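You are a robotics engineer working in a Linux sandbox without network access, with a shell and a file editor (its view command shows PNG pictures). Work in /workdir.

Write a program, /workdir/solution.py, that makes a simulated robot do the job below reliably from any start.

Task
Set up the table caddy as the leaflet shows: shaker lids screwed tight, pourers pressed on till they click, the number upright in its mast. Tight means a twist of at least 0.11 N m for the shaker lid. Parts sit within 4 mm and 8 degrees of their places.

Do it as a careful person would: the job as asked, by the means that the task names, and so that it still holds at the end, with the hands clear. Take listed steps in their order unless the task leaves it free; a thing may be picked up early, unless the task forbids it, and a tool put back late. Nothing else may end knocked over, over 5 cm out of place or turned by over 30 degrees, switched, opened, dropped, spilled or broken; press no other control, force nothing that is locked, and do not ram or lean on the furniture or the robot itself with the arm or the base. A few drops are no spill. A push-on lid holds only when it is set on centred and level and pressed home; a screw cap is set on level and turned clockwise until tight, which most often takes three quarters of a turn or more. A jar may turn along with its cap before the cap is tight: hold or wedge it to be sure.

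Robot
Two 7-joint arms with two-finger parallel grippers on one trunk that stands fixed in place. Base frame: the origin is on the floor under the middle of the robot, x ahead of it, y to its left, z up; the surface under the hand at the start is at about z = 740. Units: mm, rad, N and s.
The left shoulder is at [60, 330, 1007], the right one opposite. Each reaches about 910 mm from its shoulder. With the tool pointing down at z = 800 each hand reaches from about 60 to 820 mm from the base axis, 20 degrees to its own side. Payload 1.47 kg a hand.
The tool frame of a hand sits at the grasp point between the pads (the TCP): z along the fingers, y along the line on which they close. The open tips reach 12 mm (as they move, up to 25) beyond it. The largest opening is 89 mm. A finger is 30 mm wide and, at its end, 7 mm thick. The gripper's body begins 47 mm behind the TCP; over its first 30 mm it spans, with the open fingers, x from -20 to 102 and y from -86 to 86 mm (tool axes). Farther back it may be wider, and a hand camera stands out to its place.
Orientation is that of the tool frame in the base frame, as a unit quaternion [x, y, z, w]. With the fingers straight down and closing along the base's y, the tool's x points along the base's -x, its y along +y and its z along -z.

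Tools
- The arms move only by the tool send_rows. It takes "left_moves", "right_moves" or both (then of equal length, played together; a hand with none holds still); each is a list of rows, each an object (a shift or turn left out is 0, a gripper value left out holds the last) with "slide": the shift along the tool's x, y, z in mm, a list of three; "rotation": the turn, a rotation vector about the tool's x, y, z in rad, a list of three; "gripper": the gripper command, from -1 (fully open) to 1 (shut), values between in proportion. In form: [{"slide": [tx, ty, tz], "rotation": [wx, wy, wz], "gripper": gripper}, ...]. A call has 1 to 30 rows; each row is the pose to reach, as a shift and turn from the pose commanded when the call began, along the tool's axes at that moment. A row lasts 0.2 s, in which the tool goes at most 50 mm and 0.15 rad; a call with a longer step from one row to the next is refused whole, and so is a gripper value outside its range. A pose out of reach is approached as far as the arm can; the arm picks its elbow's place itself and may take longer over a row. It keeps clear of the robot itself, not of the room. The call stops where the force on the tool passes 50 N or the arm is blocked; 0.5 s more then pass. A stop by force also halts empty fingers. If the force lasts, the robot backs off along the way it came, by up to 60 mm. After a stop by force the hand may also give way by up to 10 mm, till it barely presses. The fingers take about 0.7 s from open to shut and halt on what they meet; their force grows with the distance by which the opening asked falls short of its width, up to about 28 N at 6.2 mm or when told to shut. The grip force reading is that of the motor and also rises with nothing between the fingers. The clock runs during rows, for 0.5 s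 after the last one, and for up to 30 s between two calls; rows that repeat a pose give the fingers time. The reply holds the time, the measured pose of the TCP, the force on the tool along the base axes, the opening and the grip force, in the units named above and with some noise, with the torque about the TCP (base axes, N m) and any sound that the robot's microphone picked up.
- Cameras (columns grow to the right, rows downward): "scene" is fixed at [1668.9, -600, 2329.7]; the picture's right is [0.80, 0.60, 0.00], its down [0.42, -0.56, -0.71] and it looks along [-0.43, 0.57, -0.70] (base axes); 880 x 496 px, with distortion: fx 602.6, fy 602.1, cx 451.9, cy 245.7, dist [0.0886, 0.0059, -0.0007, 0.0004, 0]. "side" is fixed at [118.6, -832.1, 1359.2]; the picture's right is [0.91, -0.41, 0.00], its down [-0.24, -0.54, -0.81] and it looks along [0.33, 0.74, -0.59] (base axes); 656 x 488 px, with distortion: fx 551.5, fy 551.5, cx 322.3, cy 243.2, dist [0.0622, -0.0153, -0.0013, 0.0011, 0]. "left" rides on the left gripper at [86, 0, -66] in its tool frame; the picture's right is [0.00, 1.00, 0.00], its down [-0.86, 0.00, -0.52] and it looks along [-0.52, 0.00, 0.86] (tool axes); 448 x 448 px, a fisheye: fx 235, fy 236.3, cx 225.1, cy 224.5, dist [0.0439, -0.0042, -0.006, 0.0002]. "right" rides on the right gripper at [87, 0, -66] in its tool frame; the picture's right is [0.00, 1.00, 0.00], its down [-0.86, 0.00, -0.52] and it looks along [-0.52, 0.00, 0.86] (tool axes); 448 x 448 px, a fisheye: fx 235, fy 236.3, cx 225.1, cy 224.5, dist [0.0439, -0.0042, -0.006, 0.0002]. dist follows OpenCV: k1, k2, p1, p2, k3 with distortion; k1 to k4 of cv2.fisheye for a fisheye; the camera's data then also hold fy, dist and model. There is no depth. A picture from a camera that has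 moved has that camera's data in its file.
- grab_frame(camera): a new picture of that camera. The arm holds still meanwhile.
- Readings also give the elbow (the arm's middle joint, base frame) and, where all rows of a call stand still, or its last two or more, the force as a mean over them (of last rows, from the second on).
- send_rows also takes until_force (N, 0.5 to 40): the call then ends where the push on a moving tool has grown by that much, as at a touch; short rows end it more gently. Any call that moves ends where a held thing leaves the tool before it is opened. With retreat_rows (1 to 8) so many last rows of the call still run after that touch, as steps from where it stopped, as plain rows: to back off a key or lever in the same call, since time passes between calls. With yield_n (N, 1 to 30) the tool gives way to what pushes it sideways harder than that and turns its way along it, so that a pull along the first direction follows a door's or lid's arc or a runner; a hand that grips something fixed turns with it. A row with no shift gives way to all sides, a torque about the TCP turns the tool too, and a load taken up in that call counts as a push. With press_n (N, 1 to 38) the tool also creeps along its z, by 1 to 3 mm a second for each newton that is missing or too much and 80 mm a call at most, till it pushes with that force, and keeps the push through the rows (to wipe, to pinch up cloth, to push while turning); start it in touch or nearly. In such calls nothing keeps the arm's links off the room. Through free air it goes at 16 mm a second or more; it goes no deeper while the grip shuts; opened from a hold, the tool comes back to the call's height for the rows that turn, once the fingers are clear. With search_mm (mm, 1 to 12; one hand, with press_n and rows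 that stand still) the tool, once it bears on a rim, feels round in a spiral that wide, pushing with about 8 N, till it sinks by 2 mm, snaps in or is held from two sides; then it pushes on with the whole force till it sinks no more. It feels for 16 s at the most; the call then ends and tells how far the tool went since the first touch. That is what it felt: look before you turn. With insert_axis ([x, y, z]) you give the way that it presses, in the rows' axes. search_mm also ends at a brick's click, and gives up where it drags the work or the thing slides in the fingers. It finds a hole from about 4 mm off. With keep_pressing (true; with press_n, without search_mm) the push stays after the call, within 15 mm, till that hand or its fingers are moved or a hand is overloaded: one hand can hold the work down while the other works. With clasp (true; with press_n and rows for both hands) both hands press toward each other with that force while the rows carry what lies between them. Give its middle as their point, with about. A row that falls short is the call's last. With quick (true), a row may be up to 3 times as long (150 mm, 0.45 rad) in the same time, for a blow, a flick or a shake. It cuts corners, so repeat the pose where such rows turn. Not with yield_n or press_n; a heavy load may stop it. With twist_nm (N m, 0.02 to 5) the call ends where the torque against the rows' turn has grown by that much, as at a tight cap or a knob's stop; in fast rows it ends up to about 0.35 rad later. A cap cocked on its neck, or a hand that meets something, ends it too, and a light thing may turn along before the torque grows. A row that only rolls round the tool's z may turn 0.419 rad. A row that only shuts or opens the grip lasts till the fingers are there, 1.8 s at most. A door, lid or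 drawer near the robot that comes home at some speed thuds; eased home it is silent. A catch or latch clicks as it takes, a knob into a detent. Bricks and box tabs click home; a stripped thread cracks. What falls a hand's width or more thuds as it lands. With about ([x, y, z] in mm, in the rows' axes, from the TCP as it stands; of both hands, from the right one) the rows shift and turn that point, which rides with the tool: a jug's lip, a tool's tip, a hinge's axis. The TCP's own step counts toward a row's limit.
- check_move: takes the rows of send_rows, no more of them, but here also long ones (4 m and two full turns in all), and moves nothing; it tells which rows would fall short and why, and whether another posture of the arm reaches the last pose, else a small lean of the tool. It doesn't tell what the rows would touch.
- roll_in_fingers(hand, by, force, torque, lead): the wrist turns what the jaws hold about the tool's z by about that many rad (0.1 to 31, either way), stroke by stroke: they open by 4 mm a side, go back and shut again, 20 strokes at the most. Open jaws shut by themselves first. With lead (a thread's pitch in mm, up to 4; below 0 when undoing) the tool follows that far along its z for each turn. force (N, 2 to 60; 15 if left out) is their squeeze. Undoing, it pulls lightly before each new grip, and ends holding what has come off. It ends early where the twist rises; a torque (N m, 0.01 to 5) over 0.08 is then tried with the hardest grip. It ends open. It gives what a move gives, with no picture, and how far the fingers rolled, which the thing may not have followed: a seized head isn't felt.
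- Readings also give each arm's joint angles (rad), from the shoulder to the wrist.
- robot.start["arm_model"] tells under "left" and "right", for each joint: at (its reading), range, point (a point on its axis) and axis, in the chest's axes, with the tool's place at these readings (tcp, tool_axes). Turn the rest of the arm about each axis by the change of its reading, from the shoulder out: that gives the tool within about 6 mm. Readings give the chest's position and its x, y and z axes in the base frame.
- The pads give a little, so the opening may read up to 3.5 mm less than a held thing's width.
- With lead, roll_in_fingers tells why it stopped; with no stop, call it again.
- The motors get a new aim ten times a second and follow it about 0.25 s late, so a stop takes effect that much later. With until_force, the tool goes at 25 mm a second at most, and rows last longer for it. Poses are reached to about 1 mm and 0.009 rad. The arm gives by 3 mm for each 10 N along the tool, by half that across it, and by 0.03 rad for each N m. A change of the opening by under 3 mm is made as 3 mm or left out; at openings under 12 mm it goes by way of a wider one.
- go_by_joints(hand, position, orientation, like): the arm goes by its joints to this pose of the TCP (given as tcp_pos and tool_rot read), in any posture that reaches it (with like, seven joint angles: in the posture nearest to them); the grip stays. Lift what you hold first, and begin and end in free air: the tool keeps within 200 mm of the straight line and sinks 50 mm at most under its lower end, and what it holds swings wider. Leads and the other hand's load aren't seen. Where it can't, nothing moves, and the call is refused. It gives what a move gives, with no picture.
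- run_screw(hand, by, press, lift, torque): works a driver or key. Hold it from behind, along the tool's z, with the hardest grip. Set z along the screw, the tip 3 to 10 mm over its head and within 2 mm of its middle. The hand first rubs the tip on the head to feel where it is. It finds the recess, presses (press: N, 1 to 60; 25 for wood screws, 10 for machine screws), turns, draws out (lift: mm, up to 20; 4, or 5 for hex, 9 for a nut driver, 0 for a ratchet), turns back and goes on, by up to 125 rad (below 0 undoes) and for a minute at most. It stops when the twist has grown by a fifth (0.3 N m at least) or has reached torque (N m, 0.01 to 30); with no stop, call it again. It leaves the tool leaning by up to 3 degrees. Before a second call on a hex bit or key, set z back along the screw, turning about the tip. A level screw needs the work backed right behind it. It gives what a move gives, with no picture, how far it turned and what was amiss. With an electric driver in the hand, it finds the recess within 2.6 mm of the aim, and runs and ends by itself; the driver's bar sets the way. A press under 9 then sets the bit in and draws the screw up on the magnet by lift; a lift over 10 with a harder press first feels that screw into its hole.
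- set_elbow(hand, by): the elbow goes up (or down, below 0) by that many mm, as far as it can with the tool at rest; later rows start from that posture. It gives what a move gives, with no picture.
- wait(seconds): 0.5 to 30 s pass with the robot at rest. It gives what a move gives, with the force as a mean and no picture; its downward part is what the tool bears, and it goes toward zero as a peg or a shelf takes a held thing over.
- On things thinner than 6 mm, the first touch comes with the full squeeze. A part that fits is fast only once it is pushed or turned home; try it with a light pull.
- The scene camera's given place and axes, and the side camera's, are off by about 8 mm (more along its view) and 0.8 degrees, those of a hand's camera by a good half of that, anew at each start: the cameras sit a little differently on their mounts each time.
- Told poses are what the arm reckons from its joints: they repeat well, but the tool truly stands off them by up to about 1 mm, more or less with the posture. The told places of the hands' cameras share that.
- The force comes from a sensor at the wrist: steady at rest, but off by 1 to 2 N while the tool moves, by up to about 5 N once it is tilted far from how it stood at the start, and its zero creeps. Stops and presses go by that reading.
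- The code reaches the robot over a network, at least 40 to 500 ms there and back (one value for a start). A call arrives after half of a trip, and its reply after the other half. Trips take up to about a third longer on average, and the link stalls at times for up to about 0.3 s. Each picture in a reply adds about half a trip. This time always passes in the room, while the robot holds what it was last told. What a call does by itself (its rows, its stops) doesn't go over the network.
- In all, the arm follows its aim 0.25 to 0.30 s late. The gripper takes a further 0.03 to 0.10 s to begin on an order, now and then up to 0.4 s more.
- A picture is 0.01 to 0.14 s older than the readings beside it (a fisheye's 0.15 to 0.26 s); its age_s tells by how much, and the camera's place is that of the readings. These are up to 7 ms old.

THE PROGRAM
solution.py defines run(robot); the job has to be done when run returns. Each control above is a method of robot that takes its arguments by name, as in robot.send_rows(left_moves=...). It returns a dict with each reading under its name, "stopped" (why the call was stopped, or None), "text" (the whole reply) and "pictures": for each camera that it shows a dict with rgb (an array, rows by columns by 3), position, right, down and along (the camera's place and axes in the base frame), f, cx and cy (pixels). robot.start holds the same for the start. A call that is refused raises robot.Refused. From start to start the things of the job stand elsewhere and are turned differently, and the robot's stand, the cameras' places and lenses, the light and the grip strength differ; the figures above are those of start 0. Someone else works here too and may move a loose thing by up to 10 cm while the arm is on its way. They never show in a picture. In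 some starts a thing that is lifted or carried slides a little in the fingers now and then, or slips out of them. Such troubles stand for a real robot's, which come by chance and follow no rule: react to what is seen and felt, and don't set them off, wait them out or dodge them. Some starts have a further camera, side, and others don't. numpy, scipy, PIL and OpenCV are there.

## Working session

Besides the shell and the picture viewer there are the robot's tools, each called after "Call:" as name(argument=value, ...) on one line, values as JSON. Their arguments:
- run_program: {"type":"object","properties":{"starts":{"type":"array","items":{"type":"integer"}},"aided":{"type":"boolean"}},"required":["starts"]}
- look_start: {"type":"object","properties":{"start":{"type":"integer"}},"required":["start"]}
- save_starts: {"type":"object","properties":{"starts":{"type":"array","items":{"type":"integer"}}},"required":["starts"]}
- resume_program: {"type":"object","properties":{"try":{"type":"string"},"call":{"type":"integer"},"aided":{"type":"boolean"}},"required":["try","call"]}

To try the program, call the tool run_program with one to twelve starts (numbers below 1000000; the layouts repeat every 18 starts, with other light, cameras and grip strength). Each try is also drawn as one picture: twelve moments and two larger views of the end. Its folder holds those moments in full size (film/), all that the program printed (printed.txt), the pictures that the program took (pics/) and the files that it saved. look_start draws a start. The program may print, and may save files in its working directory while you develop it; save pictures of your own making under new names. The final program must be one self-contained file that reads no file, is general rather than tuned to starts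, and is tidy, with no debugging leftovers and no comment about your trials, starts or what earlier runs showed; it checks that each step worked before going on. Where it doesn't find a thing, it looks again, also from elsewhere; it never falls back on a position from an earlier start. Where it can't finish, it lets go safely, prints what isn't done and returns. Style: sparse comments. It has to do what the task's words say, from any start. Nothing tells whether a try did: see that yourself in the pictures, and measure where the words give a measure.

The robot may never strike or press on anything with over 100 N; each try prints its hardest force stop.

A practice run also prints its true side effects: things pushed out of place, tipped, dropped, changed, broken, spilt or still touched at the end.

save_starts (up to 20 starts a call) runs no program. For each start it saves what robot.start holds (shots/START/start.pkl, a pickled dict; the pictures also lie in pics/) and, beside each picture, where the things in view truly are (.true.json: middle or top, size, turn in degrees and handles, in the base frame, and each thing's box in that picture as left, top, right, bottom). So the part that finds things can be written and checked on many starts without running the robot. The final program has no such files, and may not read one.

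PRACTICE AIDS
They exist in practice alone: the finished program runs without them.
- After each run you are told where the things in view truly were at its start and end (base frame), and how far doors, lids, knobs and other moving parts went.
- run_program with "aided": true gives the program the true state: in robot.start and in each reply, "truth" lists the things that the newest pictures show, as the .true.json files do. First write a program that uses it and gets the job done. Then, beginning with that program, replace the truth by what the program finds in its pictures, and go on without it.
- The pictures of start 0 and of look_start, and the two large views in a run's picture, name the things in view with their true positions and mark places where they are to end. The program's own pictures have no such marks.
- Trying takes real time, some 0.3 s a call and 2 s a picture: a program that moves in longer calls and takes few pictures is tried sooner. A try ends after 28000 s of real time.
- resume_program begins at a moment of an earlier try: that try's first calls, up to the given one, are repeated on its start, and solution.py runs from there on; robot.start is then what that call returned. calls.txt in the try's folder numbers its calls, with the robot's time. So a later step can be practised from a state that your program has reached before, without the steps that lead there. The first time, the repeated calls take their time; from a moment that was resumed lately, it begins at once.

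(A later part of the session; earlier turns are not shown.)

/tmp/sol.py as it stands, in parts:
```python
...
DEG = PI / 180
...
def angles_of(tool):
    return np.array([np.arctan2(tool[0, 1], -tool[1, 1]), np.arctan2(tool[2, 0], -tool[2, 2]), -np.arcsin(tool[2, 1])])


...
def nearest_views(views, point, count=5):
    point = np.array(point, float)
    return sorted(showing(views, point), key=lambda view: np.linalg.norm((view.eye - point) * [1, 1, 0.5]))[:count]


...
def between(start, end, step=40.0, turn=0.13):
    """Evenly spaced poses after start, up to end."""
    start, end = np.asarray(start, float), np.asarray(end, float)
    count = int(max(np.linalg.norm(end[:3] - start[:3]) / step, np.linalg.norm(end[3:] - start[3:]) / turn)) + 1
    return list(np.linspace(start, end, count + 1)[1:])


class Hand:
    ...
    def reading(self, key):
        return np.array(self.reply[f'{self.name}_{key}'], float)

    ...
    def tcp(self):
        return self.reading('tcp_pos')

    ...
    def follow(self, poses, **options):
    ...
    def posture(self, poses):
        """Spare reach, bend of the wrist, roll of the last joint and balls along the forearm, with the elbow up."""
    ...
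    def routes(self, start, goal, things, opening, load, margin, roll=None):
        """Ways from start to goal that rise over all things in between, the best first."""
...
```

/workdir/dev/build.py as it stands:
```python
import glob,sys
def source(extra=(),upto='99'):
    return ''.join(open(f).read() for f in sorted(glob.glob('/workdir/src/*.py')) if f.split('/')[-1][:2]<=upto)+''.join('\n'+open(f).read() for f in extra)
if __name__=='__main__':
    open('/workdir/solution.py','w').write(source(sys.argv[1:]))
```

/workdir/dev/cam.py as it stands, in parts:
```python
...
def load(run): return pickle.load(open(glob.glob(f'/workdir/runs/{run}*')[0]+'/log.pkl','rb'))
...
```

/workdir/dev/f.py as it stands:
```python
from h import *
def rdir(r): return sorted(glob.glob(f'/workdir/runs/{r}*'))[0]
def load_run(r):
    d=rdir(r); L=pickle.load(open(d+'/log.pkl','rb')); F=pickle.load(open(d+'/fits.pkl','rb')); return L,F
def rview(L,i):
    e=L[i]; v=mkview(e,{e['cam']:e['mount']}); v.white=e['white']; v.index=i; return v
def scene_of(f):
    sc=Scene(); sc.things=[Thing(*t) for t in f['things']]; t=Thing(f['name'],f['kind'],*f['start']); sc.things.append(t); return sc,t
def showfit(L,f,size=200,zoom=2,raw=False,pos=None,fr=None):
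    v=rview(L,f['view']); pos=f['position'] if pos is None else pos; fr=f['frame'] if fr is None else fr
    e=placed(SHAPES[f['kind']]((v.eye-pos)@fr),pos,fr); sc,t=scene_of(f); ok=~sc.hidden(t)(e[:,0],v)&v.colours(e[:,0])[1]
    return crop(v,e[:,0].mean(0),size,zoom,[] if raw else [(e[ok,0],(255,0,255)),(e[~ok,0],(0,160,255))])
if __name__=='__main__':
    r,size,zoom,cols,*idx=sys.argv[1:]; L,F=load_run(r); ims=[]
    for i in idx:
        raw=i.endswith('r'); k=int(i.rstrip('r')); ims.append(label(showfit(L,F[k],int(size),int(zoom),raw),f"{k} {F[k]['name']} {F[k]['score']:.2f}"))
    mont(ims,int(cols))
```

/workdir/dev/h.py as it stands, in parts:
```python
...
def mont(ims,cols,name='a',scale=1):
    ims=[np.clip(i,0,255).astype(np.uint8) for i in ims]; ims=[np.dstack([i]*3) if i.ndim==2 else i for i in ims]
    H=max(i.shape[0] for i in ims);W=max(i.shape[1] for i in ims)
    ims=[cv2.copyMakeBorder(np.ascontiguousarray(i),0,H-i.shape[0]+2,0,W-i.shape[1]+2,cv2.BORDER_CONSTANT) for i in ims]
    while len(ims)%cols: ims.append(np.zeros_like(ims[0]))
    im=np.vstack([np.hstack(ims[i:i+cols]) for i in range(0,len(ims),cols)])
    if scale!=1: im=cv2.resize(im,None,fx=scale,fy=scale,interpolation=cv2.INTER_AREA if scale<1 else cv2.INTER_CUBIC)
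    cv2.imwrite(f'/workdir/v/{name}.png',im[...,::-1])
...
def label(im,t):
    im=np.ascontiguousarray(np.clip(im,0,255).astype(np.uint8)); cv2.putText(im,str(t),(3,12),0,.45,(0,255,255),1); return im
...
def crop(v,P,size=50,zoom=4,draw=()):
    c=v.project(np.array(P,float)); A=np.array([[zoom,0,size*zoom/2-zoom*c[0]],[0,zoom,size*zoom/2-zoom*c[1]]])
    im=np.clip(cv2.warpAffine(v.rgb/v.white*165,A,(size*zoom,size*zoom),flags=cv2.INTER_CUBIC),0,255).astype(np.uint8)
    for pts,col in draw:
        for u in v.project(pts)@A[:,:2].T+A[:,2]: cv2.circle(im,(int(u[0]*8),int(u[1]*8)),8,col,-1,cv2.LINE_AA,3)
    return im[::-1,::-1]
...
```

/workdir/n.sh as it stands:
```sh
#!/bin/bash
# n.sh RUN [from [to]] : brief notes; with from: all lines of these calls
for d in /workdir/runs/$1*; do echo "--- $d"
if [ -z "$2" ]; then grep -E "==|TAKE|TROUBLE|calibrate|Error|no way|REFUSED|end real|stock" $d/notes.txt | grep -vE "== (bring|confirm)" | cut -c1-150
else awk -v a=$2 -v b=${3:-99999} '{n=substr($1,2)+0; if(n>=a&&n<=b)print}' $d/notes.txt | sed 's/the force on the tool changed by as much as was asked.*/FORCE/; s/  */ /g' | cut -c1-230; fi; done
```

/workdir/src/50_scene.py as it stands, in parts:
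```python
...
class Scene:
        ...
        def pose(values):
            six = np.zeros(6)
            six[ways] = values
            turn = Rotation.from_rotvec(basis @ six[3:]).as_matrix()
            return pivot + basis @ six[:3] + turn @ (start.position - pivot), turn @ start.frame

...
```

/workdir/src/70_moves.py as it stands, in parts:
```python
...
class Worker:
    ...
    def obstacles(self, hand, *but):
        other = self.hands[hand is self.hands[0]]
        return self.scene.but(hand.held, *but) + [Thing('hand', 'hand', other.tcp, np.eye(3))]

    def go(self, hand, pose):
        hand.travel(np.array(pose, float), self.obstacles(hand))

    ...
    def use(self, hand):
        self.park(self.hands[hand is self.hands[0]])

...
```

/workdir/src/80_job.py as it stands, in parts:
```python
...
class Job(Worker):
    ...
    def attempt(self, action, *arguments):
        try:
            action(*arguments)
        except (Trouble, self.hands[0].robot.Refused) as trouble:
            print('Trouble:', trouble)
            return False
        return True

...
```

View /workdir/v/a.png

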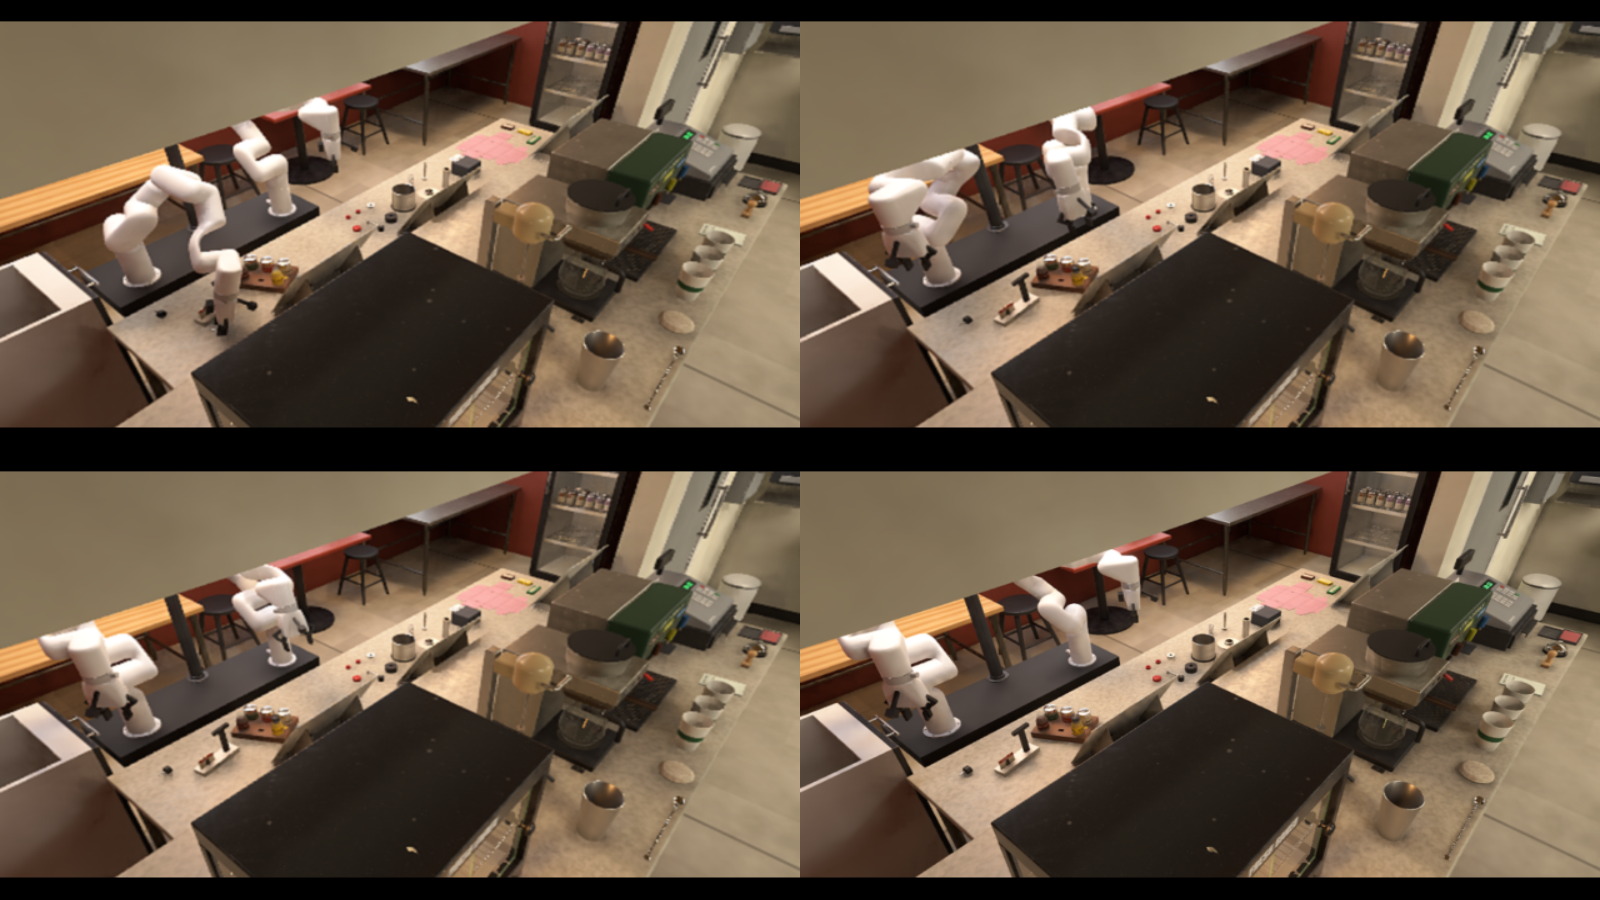

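```bash
cd /workdir/dev; cat > /tmp/c3.py <<'E'
from f import *
L,F=load_run('033_start4')
for i,e in enumerate(L):
    if e['cam']=='right' and (i<13 or i>84 and i<160 and (i<112 or i%6==0)):
        s=e['state']; R=Rotation.from_quat(s['right_tool_rot']).as_matrix(); print(i,e['tag'][:8],np.array(s['right_tcp_pos']).round(),np.degrees(angles_of(R)[:2]).round(),'elbow',np.array(s['right_elbow']).round(),np.array(s['right_joint angles']).round(1))
E
PYTHONPATH=.:$PYTHONPATH python3 /tmp/c3.py; python3 - <<'E'
import pickle
s=pickle.load(open('/workdir/shots/0/start.pkl','rb'))
for k,v in s['arm_model']['right'].items() if isinstance(s['arm_model']['right'],dict) else enumerate(s['arm_model']['right']): print(k,v)
E
```

```text
7 clear [360. -46. 985.] [-0. 10.] elbow [ -54. -248. 1269.] [-0.3 -0.6  1.   2.3  0.4  1.1  0.4]
8 clear [ 390.  -60. 1030.] [30. 15.] elbow [ -44. -280. 1281.] [-0.1 -0.5  0.7  2.3  0.4  1.  -0.1]
9 clear [ 390. -210. 1000.] [100.  10.] elbow [ -18. -325. 1294.] [ 0.  -0.4  0.2  2.4  0.3  1.2 -1.6]
10 clear [ 400. -330. 1030.] [-0. 20.] elbow [ -95. -233. 1242.] [-0.5 -0.8  0.4  2.6  0.4  1.  -0.3]
11 clear [ 390. -300. 1000.] [-80.  10.] elbow [ -29. -146. 1223.] [-0.9 -0.9  0.9  2.4  0.5  1.3  1. ]
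12 clear [ 350. -360. 1010.] [-135.    0.] elbow [   6. -113. 1204.] [-1.2 -1.   0.7  2.4  0.6  1.5  1.6]
85 bring [ 379. -107.  820.] [120.   0.] elbow [  29. -197. 1272.] [-0.9 -0.4  1.6  2.5  0.7  0.8 -2. ]
86 confirm [ 380. -106.  890.] [120.  -0.] elbow [  -9. -205. 1268.] [-0.7 -0.5  1.3  2.4  0.6  1.  -2. ]
87 stopover [ 530. -304.  820.] [ 66. -16.] elbow [ 176. -142. 1207.] [-1.9 -0.8  1.9  2.1  0.5  1.  -1.4]
88 stopover [ 531. -305.  770.] [ 65. -16.] elbow [ 196. -135. 1186.] [-2.  -0.8  2.   2.1  0.6  0.9 -1.4]
89 bring [ 564. -250.  785.] [100. -16.] elbow [ 180. -140. 1202.] [-1.9 -0.8  2.1  2.   0.5  0.8 -1.8]
90 bring [ 564. -257.  782.] [100. -16.] elbow [ 183. -141. 1201.] [-2.  -0.8  2.1  2.   0.5  0.7 -1.8]
91 bring [ 564. -258.  820.] [100. -16.] elbow [ 169. -149. 1217.] [-1.9 -0.7  2.   2.   0.5  0.8 -1.8]
92 bring [ 564. -265.  818.] [97. 55.] elbow [ 285. -281. 1195.] [-2.8 -0.7  2.4  1.8  1.3  1.6 -2.6]
93 bring [ 564. -265.  768.] [99. 55.] elbow [ 311. -272. 1157.] [-2.8 -0.9  2.4  1.7  1.3  1.7 -2.7]
94 bring [494. -26. 886.] [100. -35.] elbow [  88.  -69. 1148.] [-1.5 -1.   1.9  1.6  0.4  1.4 -1.3]
95 bring [494. -26. 860.] [100. -35.] elbow [  89.  -65. 1139.] [-1.5 -1.   1.9  1.6  0.4  1.4 -1.3]
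96 confirm [493. -26. 910.] [100. -35.] elbow [  88.  -74. 1157.] [-1.5 -1.   1.9  1.5  0.3  1.4 -1.3]
97 press_ho [497. -41. 932.] [100.  -0.] elbow [  92. -154. 1245.] [-1.5 -0.6  1.8  1.9  0.6  1.2 -1.6]
98 stopover [ 314. -396.  818.] [  9. -16.] elbow [  82. -162. 1252.] [-1.4 -0.6  1.3  2.7  0.6  1.  -0.8]
99 stopover [ 314. -396.  769.] [ 10. -16.] elbow [ 117. -184. 1260.] [-1.6 -0.5  1.5  2.7  0.6  0.8 -0.8]
100 bring [ 355. -395.  785.] [100. -16.] elbow [  65. -224. 1285.] [-1.1 -0.4  1.2  2.9  0.2  0.4 -1.9]
101 bring [ 354. -398.  820.] [100. -16.] elbow [  23. -205. 1275.] [-0.9 -0.5  1.   2.9  0.3  0.5 -2. ]
102 bring [ 357. -404.  817.] [99. 62.] elbow [ 154. -467. 1254.] [-1.1  0.4  0.4  2.2  0.5  1.4 -2.7]
103 bring [ 358. -405.  767.] [99. 62.] elbow [ 173. -495. 1228.] [-1.1  0.6  0.4  2.2  0.5  1.3 -2.7]
104 bring [373. -95. 886.] [110. -28.] elbow [ -52. -136. 1203.] [-0.8 -0.8  1.5  2.3  0.4  1.1 -1.5]
105 bring [374. -93. 859.] [110. -32.] elbow [ -50. -121. 1188.] [-0.9 -0.9  1.6  2.3  0.4  1.1 -1.5]
106 bring [374. -96. 885.] [110. -32.] elbow [ -54. -128. 1194.] [-0.8 -0.9  1.6  2.2  0.4  1.1 -1.5]
107 bring [374. -93. 859.] [110. -32.] elbow [ -49. -122. 1190.] [-0.9 -0.9  1.6  2.3  0.4  1.1 -1.5]
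108 bring [374. -96. 886.] [110. -32.] elbow [ -52. -132. 1199.] [-0.8 -0.9  1.6  2.3  0.4  1.1 -1.5]
109 bring [375. -93. 859.] [110. -32.] elbow [ -46. -122. 1192.] [-0.9 -0.9  1.6  2.3  0.4  1.1 -1.4]
110 bring [374. -96. 886.] [110. -32.] elbow [ -49. -133. 1202.] [-0.8 -0.8  1.6  2.2  0.3  1.1 -1.5]
111 bring [374. -94. 859.] [110. -32.] elbow [ -45. -124. 1194.] [-0.9 -0.9  1.6  2.3  0.4  1.1 -1.4]
120 put_back [ 390.  -60. 1030.] [30. 15.] elbow [ -78. -120. 1166.] [-0.8 -1.1  1.   2.2  1.   1.5 -0.6]
132 clear [330. -85. 985.] [15. 10.] elbow [ -13. -385. 1290.] [ 0.7 -0.5  0.1  2.5 -0.1  1.   0.5]
150 clear [ 320. -314. 1010.] [-120.    0.] elbow [ -95. -213. 1233.] [-0.5 -0.9  0.4  2.5  0.3  1.4  1.8]
at [-0.9889, -0.71942, 0.61017, 2.15967, 0.38746, 1.60361, 2.65098]
range [[-3.05433, 3.05433], [-2.02458, 2.05949], [-3.05433, 3.05433], [-0.05236, 3.15905], [-3.05433, 3.05433], [-1.65806, 3.10669], [-3.05433, 3.05433]]
point [[60.0, -330.0, 0.0], [60.0, -330.0, 0.0], [-46.1, -168.7, 220.4], [-3.2, -179.2, 248.7], [310.4, -314.0, 331.2], [310.4, -314.0, 331.2], [377.3, -349.8, 234.0]]
axis [[0.0, 0.0, 1.0], [0.8354, 0.5497, 0.0], [-0.3622, 0.5505, 0.7522], [0.4477, 0.8106, -0.3776], [0.881, -0.4721, 0.0312], [0.4723, 0.8814, 0.0001], [-0.0014, 0.0009, -1.0]]
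slides [False, False, False, False, False, False, False]
tcp [377.1, -349.7, 84.2]
tool_axes [[-1.0, 0.0013, 0.0014], [0.0013, 1.0, 0.0009], [-0.0014, 0.0009, -1.0]]
```

```bash
cd /workdir/dev; cat > x4.py <<'E'
np.set_printoptions(precision=1,suppress=True,linewidth=200)
def run(robot):
    job=Job(robot); L,h=job.hands
    job.scene.things=[]
    def st(tag): print(tag,h.tcp.round(),np.degrees(h.pose[3:]).round(),'el',h.reading('elbow').round(),h.reading('joint angles'),'spare %.0f'%h.posture(h.pose)[0],h.reply['clock'])
    job.use(h)
    for p in (360,-46,985,0,10),(390,-60,1030,30,15),(390,-210,1000,100,10),(400,-330,1030,0,20),(390,-300,1000,-80,10),(350,-360,1010,-135,0):
        job.go(h,np.array(p)*[1,1,1,DEG,DEG]); st('s')
    goal=np.array([357,-404,870,99*DEG,62*DEG])
    path=h.routes(h.pose,goal,job.obstacles(h),50,None,40,h.roll)[0]
    P=[pose for a, b in zip(path, path[1:]) for pose in between(a, b, 45, 0.135)]
    for k in range(0,len(P),4):
        s=h.follow(P[k:k+4]); st('p')
        if s: print(s); break
    for c in 'scene','side':
        try: cv2.imwrite(c+'.png',robot.grab_frame(camera=c)['pictures'][c]['rgb'][...,::-1])
        except Exception as e: print(e)
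    h.reply=robot.set_elbow(hand='right',by=200); st('up'); print(h.reply['text'][:200])
    h.aim=h.tcp,h.tool
    job.attempt(job.go,h,np.array([350,-360,1010,-135*DEG,0])); st('back')
    h.reply=robot.set_elbow(hand='right',by=200); st('up')
    for k in range(0,len(P),4):
        s=h.follow(P[k:k+4]); st('p')
        if s: print(s); break
E
cd ..; python3 dev/build.py dev/x4.py
```

```text
(no output)
```

Call:
run_program(starts=[4], aided=true)

```text
start 4: the program ran to its end; ended at 77 s after 43 calls; force stops 0; side effects: none; picture: runs/034_start4/film.png
truly, at the start (base frame, mm): table caddy middle [419.0, -40.0, 756.0], turned -150.0 degrees; cheese shaker middle [293.0, 213.0, 777.0], turned 8.0 degrees; chili shaker middle [376.0, 370.0, 777.0], turned -93.0 degrees; herb shaker middle [448.0, 259.0, 777.0], turned 90.0 degrees; oil cruet middle [361.0, 131.0, 793.0], turned -132.0 degrees; vinegar cruet middle [508.0, 146.0, 793.0], turned 117.0 degrees; number mast middle [430.0, -216.0, 815.0], turned -80.0 degrees; table number card middle [444.0, -300.0, 776.0], turned -80.0 degrees; shaker lid middle [300.0, -251.0, 749.0], turned 151.0 degrees; shaker lid middle [420.0, -445.0, 749.0], turned 55.0 degrees; shaker lid middle [630.0, -216.0, 749.0], turned -75.0 degrees; pourer middle [525.0, -316.0, 755.0], turned -115.0 degrees; pourer middle [303.0, -398.0, 755.0], turned -170.0 degrees; caddy leaflet middle [678.0, 62.0, 873.0], turned -88.0 degrees; number holder middle [437.0, -260.0, 751.0], turned -80.0 degrees
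truly, at the end (base frame, mm): table caddy middle [419.0, -40.0, 756.0], turned -150.0 degrees; cheese shaker middle [293.0, 213.0, 777.0], turned 8.0 degrees; chili shaker middle [376.0, 370.0, 777.0], turned -93.0 degrees; herb shaker middle [448.0, 259.0, 777.0], turned 90.0 degrees; oil cruet middle [361.0, 131.0, 793.0], turned -132.0 degrees; vinegar cruet middle [508.0, 146.0, 793.0], turned 117.0 degrees; number mast middle [430.0, -216.0, 815.0], turned -80.0 degrees; table number card middle [444.0, -300.0, 776.0], turned -80.0 degrees; shaker lid middle [300.0, -251.0, 749.0], turned 151.0 degrees; shaker lid middle [420.0, -445.0, 749.0], turned 55.0 degrees; shaker lid middle [630.0, -216.0, 749.0], turned -75.0 degrees; pourer middle [525.0, -316.0, 755.0], turned -115.0 degrees; pourer middle [303.0, -398.0, 755.0], turned -170.0 degrees; number holder middle [437.0, -260.0, 751.0], turned -80.0 degrees; portion collar middle [340.0, 480.0, 746.0], turned -90.0 degrees; portion collar middle [340.0, 545.0, 746.0], turned -90.0 degrees
0. -300. 1000.] [-80.  10.] el [ -35. -171. 1240.] [-0.8 -0.8  0.8  2.4  0.4  1.3  1.1] spare 302 33.2
s [ 350. -360. 1010.] [-135.    0.] el [ -11. -135. 1221.] [-1.1 -0.9  0.7  2.5  0.5  1.5  1.7] spare 318 36.1
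p [ 351. -365.  998.] [-107.    8.] el [ -25. -150. 1228.] [-1.  -0.9  0.7  2.5  0.4  1.4  1.3] spare 322 37.9
p [ 352. -370.  981.] [-78.  15.] el [ -62. -163. 1221.] [-0.8 -0.9  0.7  2.6  0.3  1.2  1. ] spare 357 39.8
p [ 352. -376.  964.] [-50.  22.] el [-112. -186. 1202.] [-0.6 -1.   0.6  2.8  0.3  0.9  0.6] spare 418 41.6
p [ 353. -380.  946.] [-22.  30.] el [-162. -234. 1181.] [-0.3 -1.1  0.3  3.1  0.3  0.7  0.1] spare 488 43.5
p [ 355. -387.  930.] [ 7. 38.] el [-192. -487. 1027.] [ 0.4 -1.6 -1.1  3.1 -1.2  1.   0.3] spare 523 46.7
p [ 354. -391.  918.] [22. 40.] el [-200. -474. 1009.] [ 0.3 -1.6 -1.3  3.1 -1.2  0.9 -0.2] spare 511 48.9
stopped in row 4 (right hand): the arm was blocked (forearm on something outside); the commanded pose is now the measured one
up [ 354. -391.  918.] [22. 41.] el [-160. -304. 1206.] [-0.2 -1.  -0.3  3.1  0.5  0.5 -1.2] spare 512 51.5
clock: 51.5
left_tcp_pos: [309.4, 450.1, 1049.8]
left_tool_rot: [0.907, 0.422, -0.002, -0.001]
left_ft_force: [0.0, 0.1, -0.1]
left_wrist_torque: [-0.01, 0.0, 0.01]
left_grip_width: 88.8
left_grip_for
back [ 350. -360. 1010.] [-135.    0.] el [  17. -102. 1194.] [-1.2 -1.   0.8  2.4  0.6  1.6  1.6] spare 318 59.3
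up [ 350. -361. 1010.] [-135.    0.] el [ -63. -255. 1267.] [-0.5 -0.7  0.3  2.5  0.2  1.3  2.1] spare 318 60.9
p [ 351. -365.  998.] [-107.    8.] el [ -62. -270. 1272.] [-0.4 -0.6  0.3  2.5  0.   1.3  1.7] spare 322 62.8
p [ 352. -370.  981.] [-78.  15.] el [ -84. -281. 1263.] [-0.2 -0.7  0.2  2.6 -0.1  1.1  1.4] spare 358 64.7
p [ 353. -376.  964.] [-50.  23.] el [-127. -303. 1237.] [-0.1 -0.9  0.1  2.8 -0.2  0.9  1. ] spare 419 66.6
p [ 354. -381.  946.] [-22.  30.] el [-173. -331. 1192.] [-0.  -1.1 -0.1  3.1 -0.4  0.7  0.5] spare 488 68.4
p [ 354. -386.  929.] [ 7. 38.] el [-200. -380. 1143.] [ 0.1 -1.2 -0.7  3.2 -0.7  0.6 -0.1] spare 524 70.2
p [ 355. -393.  912.] [35. 45.] el [-195. -446. 1107.] [ 0.2 -1.3 -1.2  3.  -0.7  0.7 -0.8] spare 486 72.0
p [ 356. -397.  896.] [64. 53.] el [-152. -533. 1058.] [ 0.6 -1.4 -1.5  2.7 -0.6  1.  -1.3] spare 395 73.9
p [ 357. -403.  879.] [92. 60.] el [ -63. -600. 1033.] [ 1.  -1.5 -1.6  2.3 -0.5  1.4 -1.6] spare 289 75.7
p [ 358. -404.  874.] [99. 62.] el [ -34. -611. 1029.] [ 1.1 -1.5 -1.6  2.3 -0.5  1.5 -1.7] spare 263 76.9
```

```bash
cd /workdir/dev; ../n.sh 033_start5 56 77 | cut -c1-150 | tail -32; cat > /tmp/c4.py <<'E'
from f import *
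ims=[]
for r,P in (('033_start2',(595,-326,749)),('033_start7',(722,-461,749)),('033_start7',(540,-180,751)),('033_start7',(614,-373,746)),('033_start5',(508,-359,752))):
    L,F=load_run(r); n=len(L); vs=[rview(L,i) for i in range(n-12,n)]
    for v in nearest_views(vs,P,5): ims.append(label(crop(v,P,85,4),v.index))
mont(ims,5)
E
PYTHONPATH=.:$PYTHONPATH python3 /tmp/c4.py
```

```text
--- /workdir/runs/033_start5
[56 81s] TAKE lid right cost 1.2 yaw 0 lean -8 set 10
[57 104s] > r 1 {'g': -0.44} [ 457.7 -359.7 1010.5] -135.0 0.2 F [0.0, 0.1, 0.4] Tz 0.0 w 64.1 j67 [1.496, 1.672] 
[59 110s] > r 21 [ 415. -387. 823.8] -0.1 -8.3 F [0.2, 0.0, 0.6] Tz 0.01 w 64.1 j67 [0.806, -0.19] 
[60 111s] > r 5 {'until_force': 12} [ 414.8 -387. 811. ] -0.1 -8.3 F [0.2, 0.0, 0.5] Tz 0.01 w 64.1 j67 [0.766, -0.075] 
[61 111s] look 13
[61 111s] fit 4 lid v 13 (12, 12, 0, 0, 0, 6) score -0.05 seen 1.00 d [-12.1 -3. 0. ] err [-86.5 13.4 0. ] tilt 0.0/0
[61 111s] TROUBLE Lost the lid is not where it was
[61 111s] SKIP lid Lost('the lid is not where it was')
[61 111s] == clear
[62 114s] > r 6 [ 414.9 -386.6 856.2] -0.1 -8.3 F [0.2, 0.4, 0.4] Tz 0.01 w 64.1 j67 [0.937, -0.361] 
[63 114s] TAKE lid right cost 1.3 yaw 10 lean -8 set 10
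[64 115s] > r 1 {'g': -0.44} [ 414.8 -386.5 856. ] -0.1 -8.3 F [0.3, 0.5, 0.3] Tz 0.0 w 64.1 j67 [0.937, -0.361] 
[66 118s] > r 6 [ 411.8 -301.6 823.4] 10.1 -8.0 F [0.3, -0.1, 0.6] Tz -0.01 w 64.1 j67 [0.824, -0.304] 
[67 120s] > r 5 {'until_force': 12} [ 412. -301.7 812.3] 10.1 -8.0 F [0.3, 0.0, 0.6] Tz 0.0 w 64.1 j67 [0.777, -0.258] 
[68 120s] look 14
[68 120s] fit 5 lid v 14 (12, 12, 0, 0, 0, 6) score 0.85 seen 1.00 d [-0.2 -0.1 0. ] err [ 0.2 -0.3 0. ] tilt 0.0/0
[69 121s] > r 3 [ 411.4 -302. 799.3] 10.1 -8.0 F [0.0, 0.1, 0.9] Tz 0.01 w 64.1 j67 [0.733, -0.253] 
[70 124s] > r 9 {'until_force': 8} [ 411.5 -301.5 766.4] 10.1 -8.0 F [0.0, 0.0, 0.6] Tz 0.01 w 64.1 j67 [0.668, -0.417] 
[71 124s] look 15
[71 124s] fit 6 lid v 15 (5, 5, 0, 0, 0, 6) score 0.87 seen 1.00 d [-0.9 0.3 0. ] err [-0.7 -0.1 0. ] tilt 0.0/0
[72 126s] > r 1 {'g': 1} [ 411.5 -301.5 766.5] 10.1 -8.0 F [0.0, -0.1, 0.7] Tz 0.0 w 46.8 j67 [0.668, -0.417] 
[73 128s] > r 5 [ 411.8 -301.6 794.5] 10.1 -8.0 F [0.3, 0.1, 0.6] Tz 0.0 w 46.8 j67 [0.721, -0.278] 
[75 130s] > r 3 [ 411.5 -301.3 810.1] 10.1 -8.0 F [0.2, 0.1, 0.3] Tz -0.01 w 46.8 j67 [0.761, -0.201] 
[76 132s] > r 10 [ 481.5 -201.5 865.1] 10.0 -8.2 F [0.1, 0.3, 0.9] Tz 0.0 w 0.0 j67 [1.052, -0.19] the held thing left the tool; the commanded pose is
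[77 134s] > r 0 {'seconds': 1} [ 481.3 -201.8 864.9] 9.9 -8.0 F [0.4, 0.1, 0.6] Tz -0.01 w 0.0 j67 [1.049, -0.188] 
[77 134s] TROUBLE Trouble the lid slipped out of the hand
[77 134s] SKIP lid Trouble('the lid slipped out of the hand')
[77 134s] == clear
```

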